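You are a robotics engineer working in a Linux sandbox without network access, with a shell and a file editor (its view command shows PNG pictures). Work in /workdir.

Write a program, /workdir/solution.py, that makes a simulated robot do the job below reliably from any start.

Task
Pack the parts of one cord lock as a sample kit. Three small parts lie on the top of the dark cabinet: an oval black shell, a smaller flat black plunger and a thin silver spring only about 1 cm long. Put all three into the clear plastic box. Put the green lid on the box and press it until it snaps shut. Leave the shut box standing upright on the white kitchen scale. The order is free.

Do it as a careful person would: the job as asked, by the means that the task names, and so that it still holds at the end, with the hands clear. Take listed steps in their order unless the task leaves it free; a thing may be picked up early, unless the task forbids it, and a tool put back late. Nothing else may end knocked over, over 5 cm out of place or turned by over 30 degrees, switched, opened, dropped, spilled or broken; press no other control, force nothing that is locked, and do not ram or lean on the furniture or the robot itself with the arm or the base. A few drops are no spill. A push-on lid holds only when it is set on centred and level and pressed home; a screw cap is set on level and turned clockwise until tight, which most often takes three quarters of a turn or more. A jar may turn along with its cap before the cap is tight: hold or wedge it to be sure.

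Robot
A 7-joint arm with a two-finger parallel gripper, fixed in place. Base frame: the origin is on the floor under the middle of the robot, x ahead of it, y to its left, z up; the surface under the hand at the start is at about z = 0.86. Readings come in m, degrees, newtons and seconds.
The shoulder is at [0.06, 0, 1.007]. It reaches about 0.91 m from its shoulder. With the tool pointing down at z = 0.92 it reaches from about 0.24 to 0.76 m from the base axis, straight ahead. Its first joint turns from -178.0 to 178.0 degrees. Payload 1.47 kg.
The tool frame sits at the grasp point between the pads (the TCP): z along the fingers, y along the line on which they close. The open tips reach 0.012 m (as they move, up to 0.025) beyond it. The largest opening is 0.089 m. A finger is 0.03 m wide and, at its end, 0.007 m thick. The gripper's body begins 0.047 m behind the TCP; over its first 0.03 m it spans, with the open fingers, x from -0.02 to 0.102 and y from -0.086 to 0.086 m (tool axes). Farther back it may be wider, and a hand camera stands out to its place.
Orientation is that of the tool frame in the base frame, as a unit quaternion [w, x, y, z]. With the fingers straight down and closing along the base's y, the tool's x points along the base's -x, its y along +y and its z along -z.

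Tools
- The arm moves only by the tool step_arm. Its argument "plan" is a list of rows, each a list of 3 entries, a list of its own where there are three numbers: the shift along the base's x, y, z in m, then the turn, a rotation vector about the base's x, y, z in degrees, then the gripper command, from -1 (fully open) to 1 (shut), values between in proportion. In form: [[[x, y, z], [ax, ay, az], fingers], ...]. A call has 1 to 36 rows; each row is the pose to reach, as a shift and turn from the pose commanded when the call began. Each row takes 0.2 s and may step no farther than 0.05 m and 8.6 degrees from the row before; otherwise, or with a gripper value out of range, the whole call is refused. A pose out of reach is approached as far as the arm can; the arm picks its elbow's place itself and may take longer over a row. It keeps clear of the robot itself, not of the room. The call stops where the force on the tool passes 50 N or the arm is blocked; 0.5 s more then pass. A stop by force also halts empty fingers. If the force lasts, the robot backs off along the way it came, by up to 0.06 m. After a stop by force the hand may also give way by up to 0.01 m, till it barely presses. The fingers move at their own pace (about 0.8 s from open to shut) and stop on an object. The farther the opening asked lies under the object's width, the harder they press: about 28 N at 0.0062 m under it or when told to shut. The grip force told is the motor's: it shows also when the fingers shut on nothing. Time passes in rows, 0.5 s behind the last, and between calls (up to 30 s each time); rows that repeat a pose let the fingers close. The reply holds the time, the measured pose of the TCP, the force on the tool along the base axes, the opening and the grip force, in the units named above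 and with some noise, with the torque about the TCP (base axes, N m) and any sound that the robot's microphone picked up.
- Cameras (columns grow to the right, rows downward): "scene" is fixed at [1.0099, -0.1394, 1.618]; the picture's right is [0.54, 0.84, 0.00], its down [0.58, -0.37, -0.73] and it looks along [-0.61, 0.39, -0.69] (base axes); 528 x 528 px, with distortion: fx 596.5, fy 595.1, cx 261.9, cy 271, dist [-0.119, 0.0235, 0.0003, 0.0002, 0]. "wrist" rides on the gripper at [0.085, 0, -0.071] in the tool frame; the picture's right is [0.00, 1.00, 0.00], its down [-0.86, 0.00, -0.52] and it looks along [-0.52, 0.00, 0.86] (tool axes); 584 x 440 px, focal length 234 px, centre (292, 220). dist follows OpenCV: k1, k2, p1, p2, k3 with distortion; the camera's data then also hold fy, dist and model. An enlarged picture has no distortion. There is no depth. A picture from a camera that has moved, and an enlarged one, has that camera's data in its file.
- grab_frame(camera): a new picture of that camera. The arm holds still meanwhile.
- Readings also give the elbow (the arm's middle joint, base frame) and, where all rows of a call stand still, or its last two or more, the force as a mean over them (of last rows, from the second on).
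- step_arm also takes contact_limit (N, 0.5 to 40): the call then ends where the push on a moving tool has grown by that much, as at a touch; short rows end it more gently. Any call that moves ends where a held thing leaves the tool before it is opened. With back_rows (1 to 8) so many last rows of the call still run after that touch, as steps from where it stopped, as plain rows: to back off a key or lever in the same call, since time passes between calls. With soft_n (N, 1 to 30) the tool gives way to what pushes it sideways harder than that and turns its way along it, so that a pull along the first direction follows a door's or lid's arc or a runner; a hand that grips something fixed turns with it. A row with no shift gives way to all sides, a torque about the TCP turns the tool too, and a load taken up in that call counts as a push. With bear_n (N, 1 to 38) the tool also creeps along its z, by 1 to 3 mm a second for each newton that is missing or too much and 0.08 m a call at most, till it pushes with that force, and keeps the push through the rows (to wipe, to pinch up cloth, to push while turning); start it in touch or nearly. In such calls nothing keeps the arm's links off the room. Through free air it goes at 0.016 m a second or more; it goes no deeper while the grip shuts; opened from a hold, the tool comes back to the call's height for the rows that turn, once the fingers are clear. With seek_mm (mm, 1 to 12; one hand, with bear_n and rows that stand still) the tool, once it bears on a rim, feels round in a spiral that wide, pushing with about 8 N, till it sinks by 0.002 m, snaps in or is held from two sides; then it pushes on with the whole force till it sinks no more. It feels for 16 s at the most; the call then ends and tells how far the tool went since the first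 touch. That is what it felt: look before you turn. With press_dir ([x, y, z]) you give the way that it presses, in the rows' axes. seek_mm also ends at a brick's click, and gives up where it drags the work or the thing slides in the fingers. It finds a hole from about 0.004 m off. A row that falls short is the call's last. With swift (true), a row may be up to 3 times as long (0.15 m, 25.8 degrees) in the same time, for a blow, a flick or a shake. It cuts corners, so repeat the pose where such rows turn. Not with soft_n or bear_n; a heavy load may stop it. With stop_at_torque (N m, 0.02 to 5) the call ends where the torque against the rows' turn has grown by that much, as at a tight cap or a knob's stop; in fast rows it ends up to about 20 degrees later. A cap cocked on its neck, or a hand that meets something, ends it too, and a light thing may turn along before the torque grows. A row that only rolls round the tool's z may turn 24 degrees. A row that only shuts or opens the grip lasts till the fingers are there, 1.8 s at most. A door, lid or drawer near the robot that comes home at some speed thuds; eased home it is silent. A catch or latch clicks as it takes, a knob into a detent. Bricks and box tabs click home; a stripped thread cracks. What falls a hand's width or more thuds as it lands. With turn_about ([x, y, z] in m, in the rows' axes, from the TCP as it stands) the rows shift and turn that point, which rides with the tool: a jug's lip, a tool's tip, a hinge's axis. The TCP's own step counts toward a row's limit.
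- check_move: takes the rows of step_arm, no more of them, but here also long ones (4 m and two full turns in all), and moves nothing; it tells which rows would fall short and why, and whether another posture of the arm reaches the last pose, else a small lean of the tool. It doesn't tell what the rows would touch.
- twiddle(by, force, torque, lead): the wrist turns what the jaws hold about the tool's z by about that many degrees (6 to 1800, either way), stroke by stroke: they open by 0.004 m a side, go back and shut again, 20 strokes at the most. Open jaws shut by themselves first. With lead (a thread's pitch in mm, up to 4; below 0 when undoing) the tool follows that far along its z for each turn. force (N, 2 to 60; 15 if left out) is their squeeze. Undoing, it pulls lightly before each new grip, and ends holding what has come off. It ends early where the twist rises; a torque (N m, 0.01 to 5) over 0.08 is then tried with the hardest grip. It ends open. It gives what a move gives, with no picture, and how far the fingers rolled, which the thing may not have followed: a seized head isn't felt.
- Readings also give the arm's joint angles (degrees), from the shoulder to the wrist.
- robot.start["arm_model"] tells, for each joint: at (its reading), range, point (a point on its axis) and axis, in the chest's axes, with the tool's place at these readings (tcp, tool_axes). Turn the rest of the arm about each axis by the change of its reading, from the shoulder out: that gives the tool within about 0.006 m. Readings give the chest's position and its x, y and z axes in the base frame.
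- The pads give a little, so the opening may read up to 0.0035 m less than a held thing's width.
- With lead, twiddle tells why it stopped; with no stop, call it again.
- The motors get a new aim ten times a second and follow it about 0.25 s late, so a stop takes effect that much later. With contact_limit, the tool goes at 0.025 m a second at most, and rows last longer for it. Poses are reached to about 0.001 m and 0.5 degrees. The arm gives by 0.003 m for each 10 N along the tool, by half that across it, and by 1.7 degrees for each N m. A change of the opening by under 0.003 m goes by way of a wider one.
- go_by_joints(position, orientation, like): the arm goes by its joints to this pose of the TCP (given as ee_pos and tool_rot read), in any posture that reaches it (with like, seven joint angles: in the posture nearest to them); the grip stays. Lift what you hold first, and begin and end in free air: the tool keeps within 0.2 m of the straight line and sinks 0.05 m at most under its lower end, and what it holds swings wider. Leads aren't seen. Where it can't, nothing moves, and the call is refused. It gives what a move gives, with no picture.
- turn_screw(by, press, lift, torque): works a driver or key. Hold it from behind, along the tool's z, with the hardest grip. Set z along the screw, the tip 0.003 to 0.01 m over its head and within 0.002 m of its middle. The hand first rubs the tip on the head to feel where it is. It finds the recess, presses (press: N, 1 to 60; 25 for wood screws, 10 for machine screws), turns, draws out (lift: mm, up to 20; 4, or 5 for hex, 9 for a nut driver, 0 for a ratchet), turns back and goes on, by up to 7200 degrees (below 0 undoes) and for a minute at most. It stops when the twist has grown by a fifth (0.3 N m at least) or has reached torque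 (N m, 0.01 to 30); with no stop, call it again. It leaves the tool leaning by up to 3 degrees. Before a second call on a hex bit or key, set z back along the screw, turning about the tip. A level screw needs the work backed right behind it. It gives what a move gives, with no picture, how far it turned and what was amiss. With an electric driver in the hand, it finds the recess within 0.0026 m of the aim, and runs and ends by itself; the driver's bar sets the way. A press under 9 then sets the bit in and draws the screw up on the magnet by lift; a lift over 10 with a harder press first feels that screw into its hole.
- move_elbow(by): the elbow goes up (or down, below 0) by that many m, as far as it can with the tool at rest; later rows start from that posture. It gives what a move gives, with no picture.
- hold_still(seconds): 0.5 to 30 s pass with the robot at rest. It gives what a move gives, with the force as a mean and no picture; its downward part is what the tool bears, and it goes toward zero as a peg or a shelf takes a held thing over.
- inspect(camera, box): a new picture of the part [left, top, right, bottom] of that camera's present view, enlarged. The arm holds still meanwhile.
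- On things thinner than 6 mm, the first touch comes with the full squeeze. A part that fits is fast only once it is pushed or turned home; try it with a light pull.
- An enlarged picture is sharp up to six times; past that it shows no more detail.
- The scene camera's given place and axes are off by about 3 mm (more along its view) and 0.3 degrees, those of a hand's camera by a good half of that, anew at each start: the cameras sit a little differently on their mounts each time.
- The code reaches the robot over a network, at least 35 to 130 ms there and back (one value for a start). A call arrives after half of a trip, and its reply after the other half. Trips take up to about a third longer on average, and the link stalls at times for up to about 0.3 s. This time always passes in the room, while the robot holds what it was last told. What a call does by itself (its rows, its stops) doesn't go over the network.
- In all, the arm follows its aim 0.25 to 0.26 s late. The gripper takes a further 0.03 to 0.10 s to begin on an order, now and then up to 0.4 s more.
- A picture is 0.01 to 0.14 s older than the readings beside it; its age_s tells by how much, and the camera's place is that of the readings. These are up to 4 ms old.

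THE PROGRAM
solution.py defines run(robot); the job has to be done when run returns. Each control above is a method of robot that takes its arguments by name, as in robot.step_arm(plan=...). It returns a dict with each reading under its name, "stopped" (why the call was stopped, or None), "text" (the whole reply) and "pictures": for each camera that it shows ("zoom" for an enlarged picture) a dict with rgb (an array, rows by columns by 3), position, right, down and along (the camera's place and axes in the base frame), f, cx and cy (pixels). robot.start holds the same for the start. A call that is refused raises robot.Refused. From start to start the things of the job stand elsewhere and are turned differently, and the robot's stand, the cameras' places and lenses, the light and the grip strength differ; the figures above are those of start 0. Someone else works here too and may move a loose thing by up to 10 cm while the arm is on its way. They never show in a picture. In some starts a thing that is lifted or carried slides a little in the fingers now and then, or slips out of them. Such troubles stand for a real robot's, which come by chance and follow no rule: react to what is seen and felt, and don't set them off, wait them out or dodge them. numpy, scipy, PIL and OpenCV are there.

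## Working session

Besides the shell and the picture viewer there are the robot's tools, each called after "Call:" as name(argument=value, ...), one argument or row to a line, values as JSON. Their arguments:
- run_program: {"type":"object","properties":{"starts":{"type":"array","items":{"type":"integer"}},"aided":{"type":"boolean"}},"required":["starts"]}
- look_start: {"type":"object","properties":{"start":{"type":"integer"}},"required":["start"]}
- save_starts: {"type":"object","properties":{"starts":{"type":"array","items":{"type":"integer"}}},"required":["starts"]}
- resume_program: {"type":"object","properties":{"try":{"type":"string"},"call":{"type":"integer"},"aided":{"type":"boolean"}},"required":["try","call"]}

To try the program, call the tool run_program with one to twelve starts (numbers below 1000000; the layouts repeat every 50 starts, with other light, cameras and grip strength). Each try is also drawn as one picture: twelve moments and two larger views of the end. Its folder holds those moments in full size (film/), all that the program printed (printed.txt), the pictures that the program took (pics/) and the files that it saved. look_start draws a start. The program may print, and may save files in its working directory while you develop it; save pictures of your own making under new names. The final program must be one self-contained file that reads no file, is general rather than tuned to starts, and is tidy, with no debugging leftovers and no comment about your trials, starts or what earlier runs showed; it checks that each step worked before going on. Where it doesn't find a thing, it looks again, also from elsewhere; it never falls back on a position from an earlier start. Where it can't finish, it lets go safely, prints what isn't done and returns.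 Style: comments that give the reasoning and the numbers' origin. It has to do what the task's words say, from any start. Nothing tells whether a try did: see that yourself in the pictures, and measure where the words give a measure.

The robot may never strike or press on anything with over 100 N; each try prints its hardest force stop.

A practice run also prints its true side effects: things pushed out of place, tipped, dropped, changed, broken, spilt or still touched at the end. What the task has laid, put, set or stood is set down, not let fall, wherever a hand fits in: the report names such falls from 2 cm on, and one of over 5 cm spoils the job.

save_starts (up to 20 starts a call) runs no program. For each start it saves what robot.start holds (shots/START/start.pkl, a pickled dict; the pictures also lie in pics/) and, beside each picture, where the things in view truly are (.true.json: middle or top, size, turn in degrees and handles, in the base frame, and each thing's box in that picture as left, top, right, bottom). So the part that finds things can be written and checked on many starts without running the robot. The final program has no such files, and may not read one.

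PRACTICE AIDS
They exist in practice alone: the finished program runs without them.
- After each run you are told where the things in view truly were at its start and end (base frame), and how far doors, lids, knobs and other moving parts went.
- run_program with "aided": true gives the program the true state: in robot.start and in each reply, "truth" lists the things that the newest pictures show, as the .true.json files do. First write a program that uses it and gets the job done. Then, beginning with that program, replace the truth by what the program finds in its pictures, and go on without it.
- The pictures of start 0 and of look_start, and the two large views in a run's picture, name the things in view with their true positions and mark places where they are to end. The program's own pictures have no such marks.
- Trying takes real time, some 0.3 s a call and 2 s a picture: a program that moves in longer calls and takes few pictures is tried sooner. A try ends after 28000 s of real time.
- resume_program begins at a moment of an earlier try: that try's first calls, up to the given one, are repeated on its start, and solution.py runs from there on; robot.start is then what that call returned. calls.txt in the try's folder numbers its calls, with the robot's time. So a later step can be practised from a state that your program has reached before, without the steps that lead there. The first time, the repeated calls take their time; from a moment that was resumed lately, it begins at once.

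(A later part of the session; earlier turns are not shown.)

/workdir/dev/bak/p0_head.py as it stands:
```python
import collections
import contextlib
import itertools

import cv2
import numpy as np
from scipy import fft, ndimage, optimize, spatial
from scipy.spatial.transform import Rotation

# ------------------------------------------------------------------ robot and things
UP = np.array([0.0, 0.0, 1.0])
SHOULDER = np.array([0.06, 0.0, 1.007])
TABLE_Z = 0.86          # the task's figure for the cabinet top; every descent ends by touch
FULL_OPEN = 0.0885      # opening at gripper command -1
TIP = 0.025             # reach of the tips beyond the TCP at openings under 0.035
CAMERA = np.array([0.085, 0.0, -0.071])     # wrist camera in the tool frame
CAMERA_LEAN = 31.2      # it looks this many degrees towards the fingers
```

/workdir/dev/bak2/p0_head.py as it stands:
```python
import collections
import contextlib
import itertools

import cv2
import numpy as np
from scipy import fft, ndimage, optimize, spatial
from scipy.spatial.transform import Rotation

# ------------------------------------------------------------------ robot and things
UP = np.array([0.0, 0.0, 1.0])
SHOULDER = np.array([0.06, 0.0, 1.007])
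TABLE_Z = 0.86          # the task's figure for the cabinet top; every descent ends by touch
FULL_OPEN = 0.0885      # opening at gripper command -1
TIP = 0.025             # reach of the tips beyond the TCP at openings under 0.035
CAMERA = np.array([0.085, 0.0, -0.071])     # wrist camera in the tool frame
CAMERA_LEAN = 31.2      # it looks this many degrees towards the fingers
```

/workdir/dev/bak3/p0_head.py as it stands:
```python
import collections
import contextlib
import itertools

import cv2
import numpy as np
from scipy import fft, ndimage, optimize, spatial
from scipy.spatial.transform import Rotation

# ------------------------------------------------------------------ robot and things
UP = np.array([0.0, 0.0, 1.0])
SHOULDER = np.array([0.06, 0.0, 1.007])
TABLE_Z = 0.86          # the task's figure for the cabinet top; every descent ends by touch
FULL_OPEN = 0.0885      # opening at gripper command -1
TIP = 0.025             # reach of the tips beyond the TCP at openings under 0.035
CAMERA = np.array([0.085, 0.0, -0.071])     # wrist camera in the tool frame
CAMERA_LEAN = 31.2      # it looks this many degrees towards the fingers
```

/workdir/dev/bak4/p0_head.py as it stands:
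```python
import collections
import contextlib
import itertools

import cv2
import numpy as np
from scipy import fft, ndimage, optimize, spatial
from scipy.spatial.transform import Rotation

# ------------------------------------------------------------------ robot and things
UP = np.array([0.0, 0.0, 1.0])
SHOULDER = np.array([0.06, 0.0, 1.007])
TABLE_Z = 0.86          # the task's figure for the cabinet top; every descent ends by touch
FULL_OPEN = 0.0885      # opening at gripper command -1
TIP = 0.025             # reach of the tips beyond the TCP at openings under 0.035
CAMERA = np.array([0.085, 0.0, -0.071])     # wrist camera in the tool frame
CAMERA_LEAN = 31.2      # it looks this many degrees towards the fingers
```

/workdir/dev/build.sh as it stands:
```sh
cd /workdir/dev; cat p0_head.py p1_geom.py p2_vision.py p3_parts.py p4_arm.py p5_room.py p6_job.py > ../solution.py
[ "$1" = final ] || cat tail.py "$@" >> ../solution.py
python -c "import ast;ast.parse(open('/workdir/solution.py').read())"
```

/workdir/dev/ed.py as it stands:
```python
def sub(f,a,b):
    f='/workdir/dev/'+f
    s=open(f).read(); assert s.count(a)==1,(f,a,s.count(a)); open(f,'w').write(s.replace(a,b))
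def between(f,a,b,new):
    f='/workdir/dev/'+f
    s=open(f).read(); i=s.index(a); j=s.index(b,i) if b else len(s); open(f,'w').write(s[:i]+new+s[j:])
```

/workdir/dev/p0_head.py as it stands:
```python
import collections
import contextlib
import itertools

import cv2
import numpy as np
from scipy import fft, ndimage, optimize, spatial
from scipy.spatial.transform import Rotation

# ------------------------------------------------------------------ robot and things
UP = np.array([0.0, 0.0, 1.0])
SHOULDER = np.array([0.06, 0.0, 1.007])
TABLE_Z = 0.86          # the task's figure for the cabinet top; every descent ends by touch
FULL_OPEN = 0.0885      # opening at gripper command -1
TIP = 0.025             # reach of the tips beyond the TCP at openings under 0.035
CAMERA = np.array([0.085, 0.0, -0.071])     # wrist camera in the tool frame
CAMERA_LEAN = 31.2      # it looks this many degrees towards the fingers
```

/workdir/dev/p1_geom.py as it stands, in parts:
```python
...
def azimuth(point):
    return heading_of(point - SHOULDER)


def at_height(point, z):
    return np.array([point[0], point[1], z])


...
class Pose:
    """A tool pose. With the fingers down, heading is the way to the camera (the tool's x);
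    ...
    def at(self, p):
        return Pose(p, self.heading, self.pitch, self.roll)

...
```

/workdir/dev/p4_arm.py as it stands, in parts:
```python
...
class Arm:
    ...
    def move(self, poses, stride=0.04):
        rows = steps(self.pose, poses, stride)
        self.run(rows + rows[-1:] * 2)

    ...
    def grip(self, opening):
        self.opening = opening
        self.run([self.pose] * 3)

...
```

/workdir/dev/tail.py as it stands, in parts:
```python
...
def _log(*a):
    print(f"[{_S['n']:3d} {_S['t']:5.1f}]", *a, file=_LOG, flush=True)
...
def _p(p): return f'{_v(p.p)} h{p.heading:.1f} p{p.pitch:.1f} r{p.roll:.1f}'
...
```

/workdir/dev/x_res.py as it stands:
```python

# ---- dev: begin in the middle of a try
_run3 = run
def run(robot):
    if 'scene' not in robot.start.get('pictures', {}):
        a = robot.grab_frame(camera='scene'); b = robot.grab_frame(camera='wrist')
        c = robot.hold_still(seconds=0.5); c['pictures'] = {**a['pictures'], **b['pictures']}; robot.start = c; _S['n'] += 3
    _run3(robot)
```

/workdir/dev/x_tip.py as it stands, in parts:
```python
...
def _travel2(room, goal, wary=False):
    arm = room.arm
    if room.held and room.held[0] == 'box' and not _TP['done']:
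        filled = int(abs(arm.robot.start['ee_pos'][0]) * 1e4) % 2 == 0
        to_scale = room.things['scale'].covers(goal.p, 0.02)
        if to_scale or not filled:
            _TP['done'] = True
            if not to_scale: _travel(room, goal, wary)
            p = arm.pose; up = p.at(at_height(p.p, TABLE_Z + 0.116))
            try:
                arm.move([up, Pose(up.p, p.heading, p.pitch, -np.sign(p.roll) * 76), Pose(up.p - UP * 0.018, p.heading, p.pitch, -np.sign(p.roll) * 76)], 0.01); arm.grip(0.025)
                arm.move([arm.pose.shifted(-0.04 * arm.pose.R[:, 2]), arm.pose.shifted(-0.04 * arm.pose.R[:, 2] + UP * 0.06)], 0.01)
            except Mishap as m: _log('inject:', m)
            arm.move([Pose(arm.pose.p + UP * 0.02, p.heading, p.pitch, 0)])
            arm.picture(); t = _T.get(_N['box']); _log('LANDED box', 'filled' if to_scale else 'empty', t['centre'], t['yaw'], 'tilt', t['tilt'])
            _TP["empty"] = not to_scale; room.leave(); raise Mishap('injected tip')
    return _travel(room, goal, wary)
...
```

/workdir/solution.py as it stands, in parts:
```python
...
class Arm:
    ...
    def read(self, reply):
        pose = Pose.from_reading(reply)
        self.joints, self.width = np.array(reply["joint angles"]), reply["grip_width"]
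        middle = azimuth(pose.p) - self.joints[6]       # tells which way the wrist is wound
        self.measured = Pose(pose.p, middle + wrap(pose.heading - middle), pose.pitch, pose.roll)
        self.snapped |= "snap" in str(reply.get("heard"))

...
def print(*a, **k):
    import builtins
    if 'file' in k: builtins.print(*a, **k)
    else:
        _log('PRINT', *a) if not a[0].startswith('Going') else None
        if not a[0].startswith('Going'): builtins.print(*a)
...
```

Call:
run_program(
  starts=[329,333,331,320,334,318],
  aided=true,
)

```text
start 329: the program ran to its end; ended at 79 s after 42 calls; force stops 0; side effects: none; picture: runs/088_start329/film.png
truly, at the start (base frame, m): cord lock shell middle [0.431, 0.142, 0.863], turned -86.0 degrees; spare lidded box middle [0.641, 0.152, 0.89], turned -51.0 degrees; cord lock plunger middle [0.351, 0.262, 0.862], turned 100.0 degrees; kitchen scale pan top [0.479, 0.522, 0.878], turned -45.0 degrees; lid middle [0.48, 0.085, 0.878], turned 45.0 degrees
truly, at the end (base frame, m): cord lock shell middle [0.431, 0.142, 0.863], turned -86.0 degrees; spare lidded box middle [0.616, 0.185, 0.89], turned -44.0 degrees; cord lock plunger middle [0.351, 0.262, 0.862], turned 100.0 degrees; kitchen scale pan top [0.479, 0.522, 0.878], turned -45.0 degrees; lid middle [0.48, 0.085, 0.878], turned 45.0 degrees; kitchen scale tare button middle [0.444, 0.41, 0.879], slid to -0.0 (shut 0.0, open 0.002); middle cabinet drawer middle [0.497, 0.186, 0.735], slid to 0.0 (shut 0.0, open 0.32); vacuum flask middle [0.926, 0.106, 0.986], turned 45.0 degrees; mug middle [0.825, -0.093, 0.907], turned 45.0 degrees; kitchen scale middle [0.466, 0.51, 0.869], turned -45.0 degrees; right cabinet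 drawer middle [0.705, -0.022, 0.735], slid to 0.0 (shut 0.0, open 0.32)
truly, parts that move: kitchen scale tare button slides from 0 (shut) to 2 (open) mm: -0 at the start, -0 to -0 on the way, -0 at the end; left cabinet drawer slides from 0 (shut) to 320 (open) mm: 0 at the start, 0 to 0 on the way, 0 at the end; middle cabinet drawer slides from 0 (shut) to 320 (open) mm: 0 at the start, 0 to 0 on the way, 0 at the end; right cabinet drawer slides from 0 (shut) to 320 (open) mm: 0 at the start, 0 to 0 on the way, 0 at the end
Not done: the spring was not seen in the box; the shell was not seen in the box; the plunger was not seen in the box; the lid is not shut; the box is not on the scale.

start 333: the program ran to its end; ended at 67 s after 40 calls; force stops 0; side effects: none; picture: runs/088_start333/film.png
truly, at the start (base frame, m): cord lock shell middle [0.487, 0.21, 0.863], turned 76.0 degrees; spare lidded box middle [0.482, 0.558, 0.89], turned 114.0 degrees; cord lock plunger middle [0.391, 0.316, 0.862], turned -107.0 degrees; kitchen scale pan top [0.29, 0.558, 0.878], turned 0.0 degrees; lid middle [0.6, 0.25, 0.878], turned 90.0 degrees; kitchen scale tare button middle [0.345, 0.454, 0.879], slid to -0.0 (shut 0.0, open 0.002); left cabinet drawer middle [0.376, 0.333, 0.735], slid to 0.0 (shut 0.0, open 0.32)
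truly, at the end (base frame, m): cord lock shell middle [0.487, 0.21, 0.863], turned 76.0 degrees; spare lidded box middle [0.474, 0.495, 0.89], turned 93.0 degrees; cord lock plunger middle [0.391, 0.316, 0.862], turned -107.0 degrees; kitchen scale pan top [0.29, 0.558, 0.878], turned 0.0 degrees; kitchen scale tare button middle [0.345, 0.454, 0.879], slid to -0.0 (shut 0.0, open 0.002); kitchen scale middle [0.29, 0.54, 0.869], turned 0.0 degrees; lid middle [0.6, 0.25, 0.878], turned 90.0 degrees; left cabinet drawer middle [0.376, 0.333, 0.735], slid to 0.0 (shut 0.0, open 0.32)
truly, parts that move: kitchen scale tare button slides from 0 (shut) to 2 (open) mm: -0 at the start, -0 to -0 on the way, -0 at the end; left cabinet drawer slides from 0 (shut) to 320 (open) mm: 0 at the start, 0 to 0 on the way, 0 at the end; middle cabinet drawer slides from 0 (shut) to 320 (open) mm: 0 at the start, 0 to 0 on the way, 0 at the end
Not done: the spring was not seen in the box; the shell was not seen in the box; the plunger was not seen in the box; the lid is not shut; the box is not on the scale.

start 331: the program ran to its end; ended at 81 s after 44 calls; force stops 0; side effects: none; picture: runs/088_start331/film.png
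truly, at the start (base frame, m): cord lock shell middle [0.308, 0.234, 0.863], turned 43.0 degrees; spare lidded box middle [0.658, 0.223, 0.89], turned 77.0 degrees; cord lock plunger middle [0.225, 0.489, 0.862], turned 82.0 degrees; kitchen scale pan top [0.469, 0.532, 0.878], turned -45.0 degrees; lid middle [0.47, 0.095, 0.878], turned 45.0 degrees; kitchen scale tare button middle [0.434, 0.42, 0.879], slid to -0.0 (shut 0.0, open 0.002)
truly, at the end (base frame, m): cord lock shell middle [0.308, 0.234, 0.863], turned 43.0 degrees; spare lidded box middle [0.583, 0.189, 0.89], turned 138.0 degrees; cord lock plunger middle [0.225, 0.489, 0.862], turned 82.0 degrees; kitchen scale pan top [0.469, 0.532, 0.878], turned -45.0 degrees; lid middle [0.47, 0.095, 0.878], turned 45.0 degrees; kitchen scale tare button middle [0.434, 0.42, 0.879], slid to -0.0 (shut 0.0, open 0.002); flask cup middle [0.926, 0.106, 1.092], turned 45.0 degrees; kitchen scale middle [0.456, 0.52, 0.869], turned -45.0 degrees; vacuum flask middle [0.926, 0.106, 0.986], turned 45.0 degrees; mug middle [0.815, -0.083, 0.907], turned 45.0 degrees
truly, parts that move: kitchen scale tare button slides from 0 (shut) to 2 (open) mm: -0 at the start, -0 to -0 on the way, -0 at the end; left cabinet drawer slides from 0 (shut) to 320 (open) mm: 0 at the start, 0 to 0 on the way, 0 at the end
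Not done: the spring was not seen in the box; the shell was not seen in the box; the plunger was not seen in the box; the lid is not shut; the box is not on the scale.

start 320: the program ran to its end; ended at 79 s after 42 calls; force stops 0; side effects: none; picture: runs/088_start320/film.png
truly, at the start (base frame, m): cord lock shell middle [0.409, 0.385, 0.863], turned 73.0 degrees; spare lidded box middle [0.564, 0.428, 0.89], turned 108.0 degrees; cord lock plunger middle [0.275, 0.203, 0.862], turned -152.0 degrees; kitchen scale pan top [0.32, 0.54, 0.878], turned 0.0 degrees
truly, at the end (base frame, m): cord lock shell middle [0.409, 0.385, 0.863], turned 73.0 degrees; spare lidded box middle [0.625, 0.407, 0.89], turned 167.0 degrees; cord lock plunger middle [0.275, 0.203, 0.862], turned -152.0 degrees; kitchen scale pan top [0.32, 0.54, 0.878], turned 0.0 degrees; lid middle [0.63, 0.232, 0.878], turned 90.0 degrees; kitchen scale tare button middle [0.375, 0.436, 0.879], slid to -0.0 (shut 0.0, open 0.002); kitchen scale middle [0.32, 0.522, 0.869], turned 0.0 degrees; middle cabinet drawer middle [0.67, 0.282, 0.735], slid to 0.0 (shut 0.0, open 0.32); left cabinet drawer middle [0.376, 0.282, 0.735], slid to 0.0 (shut 0.0, open 0.32)
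truly, parts that move: kitchen scale tare button slides from 0 (shut) to 2 (open) mm: -0 at the start, -0 to -0 on the way, -0 at the end; left cabinet drawer slides from 0 (shut) to 320 (open) mm: 0 at the start, 0 to 0 on the way, 0 at the end; middle cabinet drawer slides from 0 (shut) to 320 (open) mm: 0 at the start, 0 to 0 on the way, 0 at the end
Not done: the spring was not seen in the box; the shell was not seen in the box; the plunger was not seen in the box; the lid is not shut; the box is not on the scale.

start 334: the program ran to its end; ended at 315 s after 140 calls; force stops 0; side effects: none; picture: runs/088_start334/film.png
truly, at the start (base frame, m): cord lock shell middle [0.523, 0.481, 0.863], turned 45.0 degrees; spare lidded box middle [0.601, 0.586, 0.89], turned 88.0 degrees; cord lock plunger middle [0.291, 0.326, 0.862], turned -41.0 degrees; kitchen scale pan top [0.397, 0.558, 0.878], turned 0.0 degrees; kitchen scale tare button middle [0.452, 0.454, 0.879], slid to -0.0 (shut 0.0, open 0.002); kitchen scale middle [0.397, 0.54, 0.869], turned 0.0 degrees; lid middle [0.707, 0.25, 0.878], turned 90.0 degrees; left cabinet drawer middle [0.376, 0.333, 0.735], slid to 0.0 (shut 0.0, open 0.32)
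truly, at the end (base frame, m): cord lock shell middle [0.447, 0.53, 0.885], turned 158.0 degrees; spare lidded box middle [0.398, 0.542, 0.908], turned 180.0 degrees; lid middle [0.398, 0.542, 0.939], turned 180.0 degrees; kitchen scale tare button middle [0.452, 0.454, 0.879], slid to -0.0 (shut 0.0, open 0.002); kitchen scale middle [0.397, 0.54, 0.869], turned 0.0 degrees; left cabinet drawer middle [0.376, 0.333, 0.735], slid to 0.0 (shut 0.0, open 0.32)
truly, parts that move: kitchen scale tare button slides from 0 (shut) to 2 (open) mm: -0 at the start, -0 to -0 on the way, -0 at the end; left cabinet drawer slides from 0 (shut) to 320 (open) mm: 0 at the start, 0 to 0 on the way, 0 at the end; middle cabinet drawer slides from 0 (shut) to 320 (open) mm: 0 at the start, 0 to 0 on the way, 0 at the end; right cabinet drawer slides from 0 (shut) to 320 (open) mm: 0 at the start, 0 to 0 on the way, 0 at the end
Done: the three parts are in the shut box, which stands on the scale.

start 318: the program ran to its end; ended at 425 s after 190 calls; force stops 0; side effects: none; picture: runs/088_start318/film.png
truly, at the start (base frame, m): cord lock shell middle [0.491, 0.344, 0.863], turned -95.0 degrees; spare lidded box middle [0.496, 0.652, 0.89], turned 130.0 degrees; cord lock plunger middle [0.43, 0.334, 0.862], turned -28.0 degrees; kitchen scale pan top [0.27, 0.645, 0.878], turned 0.0 degrees; kitchen scale tare button middle [0.325, 0.541, 0.879], slid to -0.0 (shut 0.0, open 0.002); kitchen scale middle [0.27, 0.627, 0.869], turned 0.0 degrees
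truly, at the end (base frame, m): spare lidded box middle [0.27, 0.63, 0.908], turned -179.0 degrees; lid middle [0.27, 0.63, 0.937], turned 1.0 degrees; kitchen scale tare button middle [0.325, 0.541, 0.879], slid to -0.0 (shut 0.0, open 0.002); kitchen scale middle [0.27, 0.627, 0.869], turned 0.0 degrees
truly, parts that move: kitchen scale tare button slides from 0 (shut) to 2 (open) mm: -0 at the start, -0 to -0 on the way, -0 at the end; left cabinet drawer slides from 0 (shut) to 320 (open) mm: 0 at the start, 0 to 0 on the way, 0 at the end; middle cabinet drawer slides from 0 (shut) to 320 (open) mm: 0 at the start, 0 to 0 on the way, 0 at the end
Done: the three parts are in the shut box, which stands on the scale.
```

```bash
cd /workdir; for d in runs/088_*; do echo "== $d"; grep "LANDED\|FALLEN\|MISHAP\|inject\|END" $d/log.txt | grep -v "hold the load\|injected tip" | cut -c1-150 | head -8; done; grep -B8 LANDED runs/088_start320/log.txt | cut -c1-160
```

```text
== runs/088_start318
[ 25  50.3] MISHAP the fingers do not hold the box
[103 238.9] LANDED box filled [0.528, 0.495, 0.89] -171.0 tilt 0
[134 311.7] MISHAP the arm stopped in row 10: the held thing left the tool
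[155 350.2] MISHAP the arm stopped in row 9: the held thing left the tool
[190 425.1] END iii real 693
== runs/088_start320
[ 34  64.7] LANDED box empty [0.625, 0.407, 0.89] 167.0 tilt 0
[ 42  78.4] MISHAP stop
[ 42  78.4] END XXX real 105
== runs/088_start329
[ 36  70.1] LANDED box empty [0.616, 0.185, 0.89] -44.0 tilt 0
[ 42  78.4] MISHAP stop
[ 42  78.4] END XXX real 135
== runs/088_start331
[ 38  71.5] LANDED box empty [0.583, 0.189, 0.89] 138.0 tilt 0
[ 44  80.7] MISHAP stop
[ 44  80.7] END XXX real 110
== runs/088_start333
[ 34  59.7] LANDED box empty [0.474, 0.495, 0.89] 93.0 tilt 0
[ 40  67.3] MISHAP stop
[ 40  67.3] END XXX real 93
== runs/088_start334
[ 95 209.5] LANDED box filled [0.586, 0.456, 0.89] 122.0 tilt 0
[140 315.3] END iii real 533
[ 27  54.1]   grip 0.0000 -> 0.0074
[ 28  55.5]   JOINTS [-91.5, -45.6, 113.2, 85.3, 42.3, 71.1, 90.7]
[ 29  59.6]   JOINTS [-120.2, -49.7, 130.9, 58.8, 41.0, 82.4, 19.8]
[ 30  61.0]   JOINTS [-133.8, -63.2, 133.8, 22.6, 37.3, 102.4, 30.2]
[ 31  62.6]   JOINTS [-133.8, -63.2, 134.0, 22.5, 37.2, 102.5, 30.3]
[ 31  62.6]   grip 0.0250 -> 0.0249
[ 32  63.5]   JOINTS [-133.7, -62.9, 133.9, 22.6, 37.2, 102.7, 30.3]
[ 33  64.7]   JOINTS [-129.8, -58.3, 129.3, 31.5, 41.6, 99.8, 26.7]
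[ 34  64.7] LANDED box empty [0.625, 0.407, 0.89] 167.0 tilt 0
```

```bash
cd /workdir/dev; python - <<'E'
from ed import *
between('x_tip.py',"            p = arm.pose; up =","            try:","""            p = arm.pose; skew = (int(abs(arm.robot.start['ee_pos'][1]) * 1e4) % 5 - 2) * 17
            up = Pose(at_height(p.p, TABLE_Z + 0.116), azimuth(p.p) - 90 * np.sign(p.roll) + skew, 0, p.roll)
            arm.move([p.at(up.p), up], 0.02); p = up
""")
sub('x_tip.py',"; arm.grip(0.025)","; _log('inject: at', _p(arm.measured)); arm.grip(0.025)")
E
bash build.sh x_tip.py
```

```text
(no output)
```

Call:
run_program(
  starts=[329,333,331,320,334],
  aided=true,
)

```text
start 329: the program ran to its end; ended at 163 s after 80 calls; force stops 0; side effects: box was dropped, not set down; spare lidded box was let fall 4 cm into its place; picture: runs/089_start329/film.png
truly, at the start (base frame, m): cord lock shell middle [0.431, 0.142, 0.863], turned -86.0 degrees; spare lidded box middle [0.641, 0.152, 0.89], turned -51.0 degrees; cord lock plunger middle [0.351, 0.262, 0.862], turned 100.0 degrees; kitchen scale pan top [0.479, 0.522, 0.878], turned -45.0 degrees; lid middle [0.48, 0.085, 0.878], turned 45.0 degrees
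truly, at the end (base frame, m): cord lock shell middle [0.431, 0.142, 0.863], turned -86.0 degrees; spare lidded box middle [0.64, 0.17, 0.89], turned 103.0 degrees; cord lock plunger middle [0.351, 0.262, 0.862], turned 100.0 degrees; lid middle [0.48, 0.085, 0.878], turned 45.0 degrees; kitchen scale tare button middle [0.444, 0.41, 0.879], slid to -0.0 (shut 0.0, open 0.002); vacuum flask middle [0.926, 0.106, 0.986], turned 45.0 degrees; middle cabinet drawer middle [0.497, 0.186, 0.735], slid to 0.0 (shut 0.0, open 0.32); mug middle [0.825, -0.093, 0.907], turned 45.0 degrees; right cabinet drawer middle [0.705, -0.022, 0.735], slid to 0.0 (shut 0.0, open 0.32); kitchen scale middle [0.466, 0.51, 0.869], turned -45.0 degrees
truly, parts that move: kitchen scale tare button slides from 0 (shut) to 2 (open) mm: -0 at the start, -0 to -0 on the way, -0 at the end; left cabinet drawer slides from 0 (shut) to 320 (open) mm: 0 at the start, 0 to 0 on the way, 0 at the end; middle cabinet drawer slides from 0 (shut) to 320 (open) mm: 0 at the start, 0 to 0 on the way, 0 at the end; right cabinet drawer slides from 0 (shut) to 320 (open) mm: 0 at the start, 0 to 0 on the way, 0 at the end
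Not done: the spring was not seen in the box; the shell was not seen in the box; the plunger was not seen in the box; the lid is not shut; the box is not on the scale.

start 333: the program ran to its end; ended at 87 s after 44 calls; force stops 0; side effects: none; picture: runs/089_start333/film.png
truly, at the start (base frame, m): cord lock shell middle [0.487, 0.21, 0.863], turned 76.0 degrees; spare lidded box middle [0.482, 0.558, 0.89], turned 114.0 degrees; cord lock plunger middle [0.391, 0.316, 0.862], turned -107.0 degrees; kitchen scale pan top [0.29, 0.558, 0.878], turned 0.0 degrees; lid middle [0.6, 0.25, 0.878], turned 90.0 degrees; kitchen scale tare button middle [0.345, 0.454, 0.879], slid to -0.0 (shut 0.0, open 0.002); left cabinet drawer middle [0.376, 0.333, 0.735], slid to 0.0 (shut 0.0, open 0.32)
truly, at the end (base frame, m): cord lock shell middle [0.487, 0.21, 0.863], turned 76.0 degrees; spare lidded box middle [0.557, 0.43, 0.89], turned -98.0 degrees; cord lock plunger middle [0.391, 0.316, 0.862], turned -107.0 degrees; kitchen scale pan top [0.29, 0.558, 0.878], turned 0.0 degrees; lid middle [0.6, 0.25, 0.878], turned 90.0 degrees; kitchen scale tare button middle [0.345, 0.454, 0.879], slid to -0.0 (shut 0.0, open 0.002); kitchen scale middle [0.29, 0.54, 0.869], turned 0.0 degrees; left cabinet drawer middle [0.376, 0.333, 0.735], slid to 0.0 (shut 0.0, open 0.32); middle cabinet drawer middle [0.67, 0.333, 0.735], slid to 0.0 (shut 0.0, open 0.32)
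truly, parts that move: kitchen scale tare button slides from 0 (shut) to 2 (open) mm: -0 at the start, -0 to -0 on the way, -0 at the end; left cabinet drawer slides from 0 (shut) to 320 (open) mm: 0 at the start, 0 to 0 on the way, 0 at the end; middle cabinet drawer slides from 0 (shut) to 320 (open) mm: 0 at the start, 0 to 0 on the way, 0 at the end
Not done: the spring was not seen in the box; the shell was not seen in the box; the plunger was not seen in the box; the lid is not shut; the box is not on the scale.

start 331: the program ran to its end; ended at 374 s after 161 calls; force stops 0; side effects: none; picture: runs/089_start331/film.png
truly, at the start (base frame, m): cord lock shell middle [0.308, 0.234, 0.863], turned 43.0 degrees; spare lidded box middle [0.658, 0.223, 0.89], turned 77.0 degrees; cord lock plunger middle [0.225, 0.489, 0.862], turned 82.0 degrees; kitchen scale pan top [0.469, 0.532, 0.878], turned -45.0 degrees; lid middle [0.47, 0.095, 0.878], turned 45.0 degrees; kitchen scale tare button middle [0.434, 0.42, 0.879], slid to -0.0 (shut 0.0, open 0.002)
truly, at the end (base frame, m): spare lidded box middle [0.452, 0.518, 0.908], turned 135.0 degrees; lid middle [0.452, 0.518, 0.937], turned 135.0 degrees; kitchen scale tare button middle [0.434, 0.42, 0.879], slid to -0.0 (shut 0.0, open 0.002); kitchen scale middle [0.456, 0.52, 0.869], turned -45.0 degrees; left cabinet drawer middle [0.289, 0.393, 0.735], slid to 0.0 (shut 0.0, open 0.32)
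truly, parts that move: kitchen scale tare button slides from 0 (shut) to 2 (open) mm: -0 at the start, -0 to -0 on the way, -0 at the end; left cabinet drawer slides from 0 (shut) to 320 (open) mm: 0 at the start, 0 to 0 on the way, 0 at the end; middle cabinet drawer slides from 0 (shut) to 320 (open) mm: 0 at the start, 0 to 0 on the way, 0 at the end; right cabinet drawer slides from 0 (shut) to 320 (open) mm: 0 at the start, 0 to 0 on the way, 0 at the end
Done: the three parts are in the shut box, which stands on the scale.

start 320: the program ran to its end; ended at 156 s after 79 calls; force stops 0; side effects: box was dropped, not set down; spare lidded box was let fall 6 cm into its place; picture: runs/089_start320/film.png
truly, at the start (base frame, m): cord lock shell middle [0.409, 0.385, 0.863], turned 73.0 degrees; spare lidded box middle [0.564, 0.428, 0.89], turned 108.0 degrees; cord lock plunger middle [0.275, 0.203, 0.862], turned -152.0 degrees; kitchen scale pan top [0.32, 0.54, 0.878], turned 0.0 degrees
truly, at the end (base frame, m): cord lock shell middle [0.409, 0.385, 0.863], turned 73.0 degrees; spare lidded box middle [0.594, 0.386, 0.89], turned -55.0 degrees; kitchen scale pan top [0.32, 0.54, 0.878], turned 0.0 degrees; lid middle [0.63, 0.229, 0.878], turned 90.0 degrees; kitchen scale tare button middle [0.375, 0.436, 0.879], slid to -0.0 (shut 0.0, open 0.002); kitchen scale middle [0.32, 0.522, 0.869], turned 0.0 degrees; middle cabinet drawer middle [0.67, 0.282, 0.735], slid to 0.0 (shut 0.0, open 0.32); left cabinet drawer middle [0.376, 0.282, 0.735], slid to 0.0 (shut 0.0, open 0.32)
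truly, parts that move: kitchen scale tare button slides from 0 (shut) to 2 (open) mm: -0 at the start, -0 to -0 on the way, -0 at the end; left cabinet drawer slides from 0 (shut) to 320 (open) mm: 0 at the start, 0 to 0 on the way, 0 at the end; middle cabinet drawer slides from 0 (shut) to 320 (open) mm: 0 at the start, 0 to 0 on the way, 0 at the end
Not done: the spring was not seen in the box; the shell was not seen in the box; the plunger was not seen in the box; the lid is not shut; the box is not on the scale.

start 334: the program ran to its end; ended at 332 s after 148 calls; force stops 0; side effects: none; picture: runs/089_start334/film.png
truly, at the start (base frame, m): cord lock shell middle [0.523, 0.481, 0.863], turned 45.0 degrees; spare lidded box middle [0.601, 0.586, 0.89], turned 88.0 degrees; cord lock plunger middle [0.291, 0.326, 0.862], turned -41.0 degrees; kitchen scale pan top [0.397, 0.558, 0.878], turned 0.0 degrees; kitchen scale tare button middle [0.452, 0.454, 0.879], slid to -0.0 (shut 0.0, open 0.002); kitchen scale middle [0.397, 0.54, 0.869], turned 0.0 degrees; lid middle [0.707, 0.25, 0.878], turned 90.0 degrees; left cabinet drawer middle [0.376, 0.333, 0.735], slid to 0.0 (shut 0.0, open 0.32)
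truly, at the end (base frame, m): cord lock shell middle [0.368, 0.527, 0.885], turned -93.0 degrees; spare lidded box middle [0.397, 0.543, 0.908], turned -179.0 degrees; lid middle [0.397, 0.543, 0.939], turned -179.0 degrees; kitchen scale middle [0.397, 0.54, 0.869], turned 0.0 degrees; kitchen scale tare button middle [0.452, 0.454, 0.879], slid to -0.0 (shut 0.0, open 0.002); left cabinet drawer middle [0.376, 0.333, 0.735], slid to 0.0 (shut 0.0, open 0.32)
truly, parts that move: kitchen scale tare button slides from 0 (shut) to 2 (open) mm: -0 at the start, -0 to -0 on the way, -0 at the end; left cabinet drawer slides from 0 (shut) to 320 (open) mm: 0 at the start, 0 to 0 on the way, 0 at the end; middle cabinet drawer slides from 0 (shut) to 320 (open) mm: 0 at the start, 0 to 0 on the way, 0 at the end; right cabinet drawer slides from 0 (shut) to 320 (open) mm: 0 at the start, 0 to 0 on the way, 0 at the end
Done: the three parts are in the shut box, which stands on the scale.
```

```bash
cd /workdir; for d in runs/089_*; do echo "== $d"; grep "LANDED\|FALLEN\|MISHAP\|inject\|END\|HEARD" $d/log.txt | grep -v "hold the load\|injected tip" | cut -c1-150 | head -9; done
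```

```text
== runs/089_start320
[ 31  71.1] inject: at (0.5836,0.4007,0.9583) h110.6 p-0.1 r75.7
[ 35  78.7] LANDED box empty [0.649, 0.413, 0.901] -62.0 tilt 81
[ 69 134.4] MISHAP the box was not found
[ 73 140.7] FALLEN (0.6458,0.4126,0.9500) h297.0 164.0x64.0 [0.649, 0.413, 0.901]
[ 77 153.5] LANDED stood [0.594, 0.386, 0.89] -55.0 tilt 0 (0.6038,0.3901,0.9948) h20.1 p18.3 r-6.1
[ 79 155.8] MISHAP stop
[ 79 155.8] END XXX real 233
== runs/089_start329
[ 34  76.6] inject: at (0.6270,0.1896,0.9576) h108.5 p0.2 r76.1
[ 38  84.6] LANDED box empty [0.7, 0.185, 0.901] 104.0 tilt 81
[ 70 140.9] MISHAP the box was not found
[ 74 147.2] FALLEN (0.7007,0.1831,0.9500) h285.0 164.0x64.0 [0.7, 0.185, 0.901]
[ 78 160.5] LANDED stood [0.64, 0.17, 0.89] 103.0 tilt 0 (0.6567,0.1710,0.9962) h16.3 p11.9 r0.1
[ 80 162.8] MISHAP stop
[ 80 162.8] END XXX real 246
== runs/089_start331
[ 36  74.8] MISHAP the arm stopped in row 9: the held thing left the tool
[114 272.9] MISHAP the fingers do not hold the lid
[158 369.0]   HEARD snap
[161 374.3] END iii real 539
== runs/089_start333
[ 33  70.7] inject: at (0.5777,0.4268,0.9749) h81.2 p0.3 r-5.6
[ 37  76.5] LANDED box empty [0.557, 0.43, 0.89] -98.0 tilt 0
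[ 44  86.9] MISHAP stop
[ 44  86.9] END XXX real 135
== runs/089_start334
[101 225.6] inject: at (0.5879,0.4497,0.9741) h35.5 p0.7 r-5.8
[105 228.6] LANDED box filled [0.582, 0.461, 0.89] -140.0 tilt 0
[142 317.1]   HEARD snap
[148 331.9] END iii real 510
```

```bash
cd /workdir; printf 'def run(robot):\n    robot.hold_still(seconds=1)\n' > solution.py; sed -n 34,39p runs/089_start320/calls.txt
```

```text
34 78.7 s step_arm
35 78.8 s grab_frame
36 80.2 s step_arm
37 81.5 s step_arm
38 84.9 s step_arm
39 87.7 s go_by_joints
```

Call:
resume_program(
  try="089_start320",
  call=37,
)

```text
start 320: the program ran to its end; ended at 83 s after 1 calls; force stops 0; side effects: box tipped; box was dropped, not set down; spare lidded box was let fall 6 cm into its place; picture: runs/090_start320/film.png
truly, at the start (base frame, m): cord lock shell middle [0.409, 0.385, 0.863], turned 73.0 degrees; spare lidded box middle [0.564, 0.428, 0.89], turned 108.0 degrees; cord lock plunger middle [0.275, 0.203, 0.862], turned -152.0 degrees; kitchen scale pan top [0.32, 0.54, 0.878], turned 0.0 degrees
truly, at the end (base frame, m): cord lock shell middle [0.409, 0.385, 0.863], turned 73.0 degrees; spare lidded box middle [0.649, 0.413, 0.901], turned -62.0 degrees; cord lock plunger middle [0.275, 0.203, 0.862], turned -152.0 degrees; kitchen scale pan top [0.32, 0.54, 0.878], turned 0.0 degrees; lid middle [0.63, 0.232, 0.878], turned 90.0 degrees; kitchen scale tare button middle [0.375, 0.436, 0.879], slid to -0.0 (shut 0.0, open 0.002); kitchen scale middle [0.32, 0.522, 0.869], turned 0.0 degrees; middle cabinet drawer middle [0.67, 0.282, 0.735], slid to 0.0 (shut 0.0, open 0.32); left cabinet drawer middle [0.376, 0.282, 0.735], slid to 0.0 (shut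 0.0, open 0.32)
truly, parts that move: kitchen scale tare button slides from 0 (shut) to 2 (open) mm: -0 at the start, -0 to -0 on the way, -0 at the end; left cabinet drawer slides from 0 (shut) to 320 (open) mm: 0 at the start, 0 to 0 on the way, 0 at the end; middle cabinet drawer slides from 0 (shut) to 320 (open) mm: 0 at the start, 0 to 0 on the way, 0 at the end
```

```bash
cd /workdir/dev; bash build.sh x_res.py
```

```text
(no output)
```

Call:
resume_program(
  try="089_start320",
  call=37,
  aided=true,
)

```text
start 320: the program ran to its end; ended at 709 s after 301 calls; force stops 0; side effects: none; picture: runs/091_start320/film.png
truly, at the start (base frame, m): cord lock shell middle [0.409, 0.385, 0.863], turned 73.0 degrees; spare lidded box middle [0.564, 0.428, 0.89], turned 108.0 degrees; cord lock plunger middle [0.275, 0.203, 0.862], turned -152.0 degrees; kitchen scale pan top [0.32, 0.54, 0.878], turned 0.0 degrees
truly, at the end (base frame, m): lid middle [0.322, 0.521, 0.939], turned 0.0 degrees; kitchen scale tare button middle [0.375, 0.436, 0.879], slid to -0.0 (shut 0.0, open 0.002); kitchen scale middle [0.32, 0.522, 0.869], turned 0.0 degrees
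truly, parts that move: kitchen scale tare button slides from 0 (shut) to 2 (open) mm: -0 at the start, -0 to -0 on the way, -0 at the end; middle cabinet drawer slides from 0 (shut) to 320 (open) mm: 0 at the start, 0 to 0 on the way, 0 at the end; left cabinet drawer slides from 0 (shut) to 320 (open) mm: 0 at the start, 0 to 0 on the way, 0 at the end
Done: the three parts are in the shut box, which stands on the scale.
```

```bash
cd /workdir/dev; bash build.sh final; grep "MISHAP\|END\|HEARD\|STAND\|PACK\|MOVE_\|FETCH\|LAY_\|contents\|TRUTH moved" ../runs/091_start320/log.txt | grep -v "hold the load" | cut -c1-130 | head -50
```

```text
[ 37 144.9] MISHAP the box was not found
[ 39 149.0] STAND_BOX_UP 
[ 41 160.4]   TRUTH moved spare lidded box [0.649, 0.413, 0.901] -> [0.593, 0.385, 0.89] -59.0 0
[ 56 184.2] MOVE_BOX 
[ 73 226.1] PACK plunger
[ 88 266.9] PACK spring
[ 93 283.4]   HEARD thud
[ 93 283.4] MISHAP the arm stopped in row 5: the held thing left the tool
[ 99 295.2]   TRUTH moved small spring [0.51, 0.204, 0.861] -> [0.489, 0.175, 0.861] -49.0 180
[105 304.4] PACK spring
[110 322.5] MISHAP the arm stopped in row 14: the held thing left the tool
[114 328.3]   TRUTH moved small spring [0.489, 0.175, 0.861] -> [0.555, 0.28, 0.861] 8.0 135
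[118 333.3] PACK shell
[131 367.5] PACK spring
[142 397.0] MOVE_BOX 
[147 407.2]   TRUTH moved cord lock shell [0.559, 0.455, 0.868] -> [0.559, 0.454, 0.882] 85.0 180
[147 407.2]   TRUTH moved cord lock plunger [0.609, 0.447, 0.866] -> [0.609, 0.446, 0.88] -91.0 0
[147 407.2]   TRUTH moved small spring [0.584, 0.458, 0.865] -> [0.584, 0.457, 0.88] -92.0 0
[148 409.5]   TRUTH moved cord lock shell [0.559, 0.454, 0.882] -> [0.5, 0.504, 0.917] 86.0 180
[148 409.5]   TRUTH moved cord lock plunger [0.609, 0.446, 0.88] -> [0.55, 0.496, 0.915] -91.0 0
[148 409.5]   TRUTH moved small spring [0.584, 0.457, 0.88] -> [0.525, 0.507, 0.915] -91.0 0
[149 418.9]   TRUTH moved cord lock shell [0.5, 0.504, 0.917] -> [0.294, 0.53, 0.921] 86.0 179
[149 418.9]   TRUTH moved cord lock plunger [0.55, 0.496, 0.915] -> [0.344, 0.522, 0.919] -91.0 1
[149 418.9]   TRUTH moved small spring [0.525, 0.507, 0.915] -> [0.319, 0.533, 0.918] -91.0 1
[150 426.2]   TRUTH moved cord lock shell [0.294, 0.53, 0.921] -> [0.295, 0.531, 0.885] 86.0 180
[150 426.2]   TRUTH moved cord lock plunger [0.344, 0.522, 0.919] -> [0.345, 0.523, 0.884] -91.0 0
[150 426.2]   TRUTH moved small spring [0.319, 0.533, 0.918] -> [0.32, 0.534, 0.883] -91.0 0
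[156 435.3] contents {'spring', 'plunger', 'shell'}
[156 435.3] FETCH_LID 
[167 459.9] MISHAP the arm stopped in row 17: the held thing left the tool
[177 472.8] contents {'spring', 'plunger', 'shell'}
[177 472.8] FETCH_LID 
[188 492.6] MISHAP the arm stopped in row 1: the held thing left the tool
[196 504.2] contents {'spring', 'plunger', 'shell'}
[196 504.2] FETCH_LID 
[214 539.0] MISHAP the arm stopped in row 7: the held thing left the tool
[218 545.2] LAY_LID_ASIDE 
[218 545.2] MOVE_LID 
[234 580.0] contents {'spring', 'plunger', 'shell'}
[234 580.0] FETCH_LID 
[245 602.0] MISHAP the arm stopped in row 10: the held thing left the tool
[255 616.6] contents {'spring', 'plunger', 'shell'}
[255 616.6] FETCH_LID 
[266 638.5] MISHAP the arm stopped in row 9: the held thing left the tool
[276 653.1] contents {'spring', 'plunger', 'shell'}
[276 653.1] FETCH_LID 
[299 705.8]   HEARD snap
[301 709.0] END iii real 837
```

```bash
cd /workdir; python - <<'E'
import ast,re,collections
s=open('solution.py').read(); t=ast.parse(s)
words=collections.Counter(re.findall(r'[A-Za-z_]\w*',s))
defs=[n.name for n in ast.walk(t) if isinstance(n,(ast.FunctionDef,ast.ClassDef))]
names=[n.id for n in ast.walk(t) if isinstance(n,ast.Name) and isinstance(n.ctx,ast.Store)]
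attrs={n.attr for n in ast.walk(t) if isinstance(n,ast.Attribute) and isinstance(n.ctx,ast.Store)}
loads={n.attr for n in ast.walk(t) if isinstance(n,ast.Attribute) and isinstance(n.ctx,ast.Load)}
print('once:',[w for w in set(defs+names) if words[w]==1],'attrs unread:',attrs-loads)
for f in ast.walk(t):
    if isinstance(f,ast.FunctionDef):
        st={n.id for n in ast.walk(f) if isinstance(n,ast.Name) and isinstance(n.ctx,ast.Store)}|{a.arg for a in f.args.args}
        ld={n.id for n in ast.walk(f) if isinstance(n,ast.Name) and isinstance(n.ctx,ast.Load)}
        u=st-ld-{'_','self'}
        if u: print(f.name,u)
print('lines',s.count('\n'),'max len',max(map(len,s.splitlines())))
print([l.strip()[:100] for l in s.splitlines() if re.search(r'truth|open\(|debug|\btrial|\bstart \d|\bruns?\b.*#|#.*\b(runs|tries|starts|earlier)\b|print\(',l)])
E
head -22 solution.py; sed -n '/def stand_box_up/,/the parts/p' solution.py
```

```text
once: [] attrs unread: set()
lines 1547 max len 127
['def in_the_open(self, point):', 'self.lid_lifts = 3          # tries left to look under the lid', 'if room.in_the_open(part.centre + shift):', 'print(f"Going on from a fresh look, since {mishap}.")', 'print(f"Not done: {\'; \'.join(left)}." if left else "Done: the three parts are in the shut box, which']
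import collections
import contextlib
import itertools

import cv2
import numpy as np
from scipy import fft, ndimage, optimize, spatial
from scipy.spatial.transform import Rotation

# ------------------------------------------------------------------ robot and things
UP = np.array([0.0, 0.0, 1.0])
SHOULDER = np.array([0.06, 0.0, 1.007])
TABLE_Z = 0.86          # the task's figure for the cabinet top; every descent ends by touch
FULL_OPEN = 0.0885      # opening at gripper command -1
TIP = 0.025             # reach of the tips beyond the TCP at openings under 0.035
CAMERA = np.array([0.085, 0.0, -0.071])     # wrist camera in the tool frame
CAMERA_LEAN = 31.2      # it looks this many degrees towards the fingers


class Mishap(Exception):
    """A step did not work; the job goes on from a fresh look."""

    def stand_box_up(self, box):
        """Tip a fallen box back onto its foot by pushing its upper rim with shut fingers, 17 mm under the edge.
        That edge lies 23 mm from the middle, and the box is past its balance when it has gone 45 mm.
        The hand leans no more than the wall and its reach ask; within these angles it stays above the box."""
        arm, room, choices = self.arm, self.room, []
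        shift = -0.092 * box.across + UP * 0.008        # the edge rises on its way
        for turn, pitch, roll in itertools.product(range(-135, 136, 15), range(-24, 49, 6), range(-36, 37, 6)):
            start = Pose(box.world(0.0, 0.052) - UP * 0.017, azimuth(box.centre) + turn, pitch, roll)
            start = start.shifted(-TIP * start.R[:, 2])
            if all(room.allows(start.shifted(way), 0.0) for way in (UP * 0.035, 0.0, shift)):
                choices.append((np.hypot(pitch, roll) + 0.05 * strain(start), start))
        start, = self.cheapest("box", choices)
        arm.opening = 0.0
        room.travel(start.shifted(UP * 0.035))
        self.tried.append(start)
        if arm.run(steps(arm.pose, [start, *[start.shifted(shift)] * 3], 0.005), contact_limit=4):
            raise Mishap("the box could not be tipped back")
        room.things["box"] = Frame(box.world(0.0, -0.06), box.heading, BOX.length, BOX.width).raised(BOX_RIM - BOX.width)
        arm.rise(0.03)

    # -------------------------------------------------------------- the parts
```

```bash
cd /workdir/dev; rm -rf bak5; mkdir bak5; cp p*.py tail.py bak5/; cp ../solution.py bak5/solution_final.py; md5sum ../solution.py; grep -c "dev" ../solution.py
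```

```text
43d710877ad7065f6f904120f95dbbbc  ../solution.py
0
```

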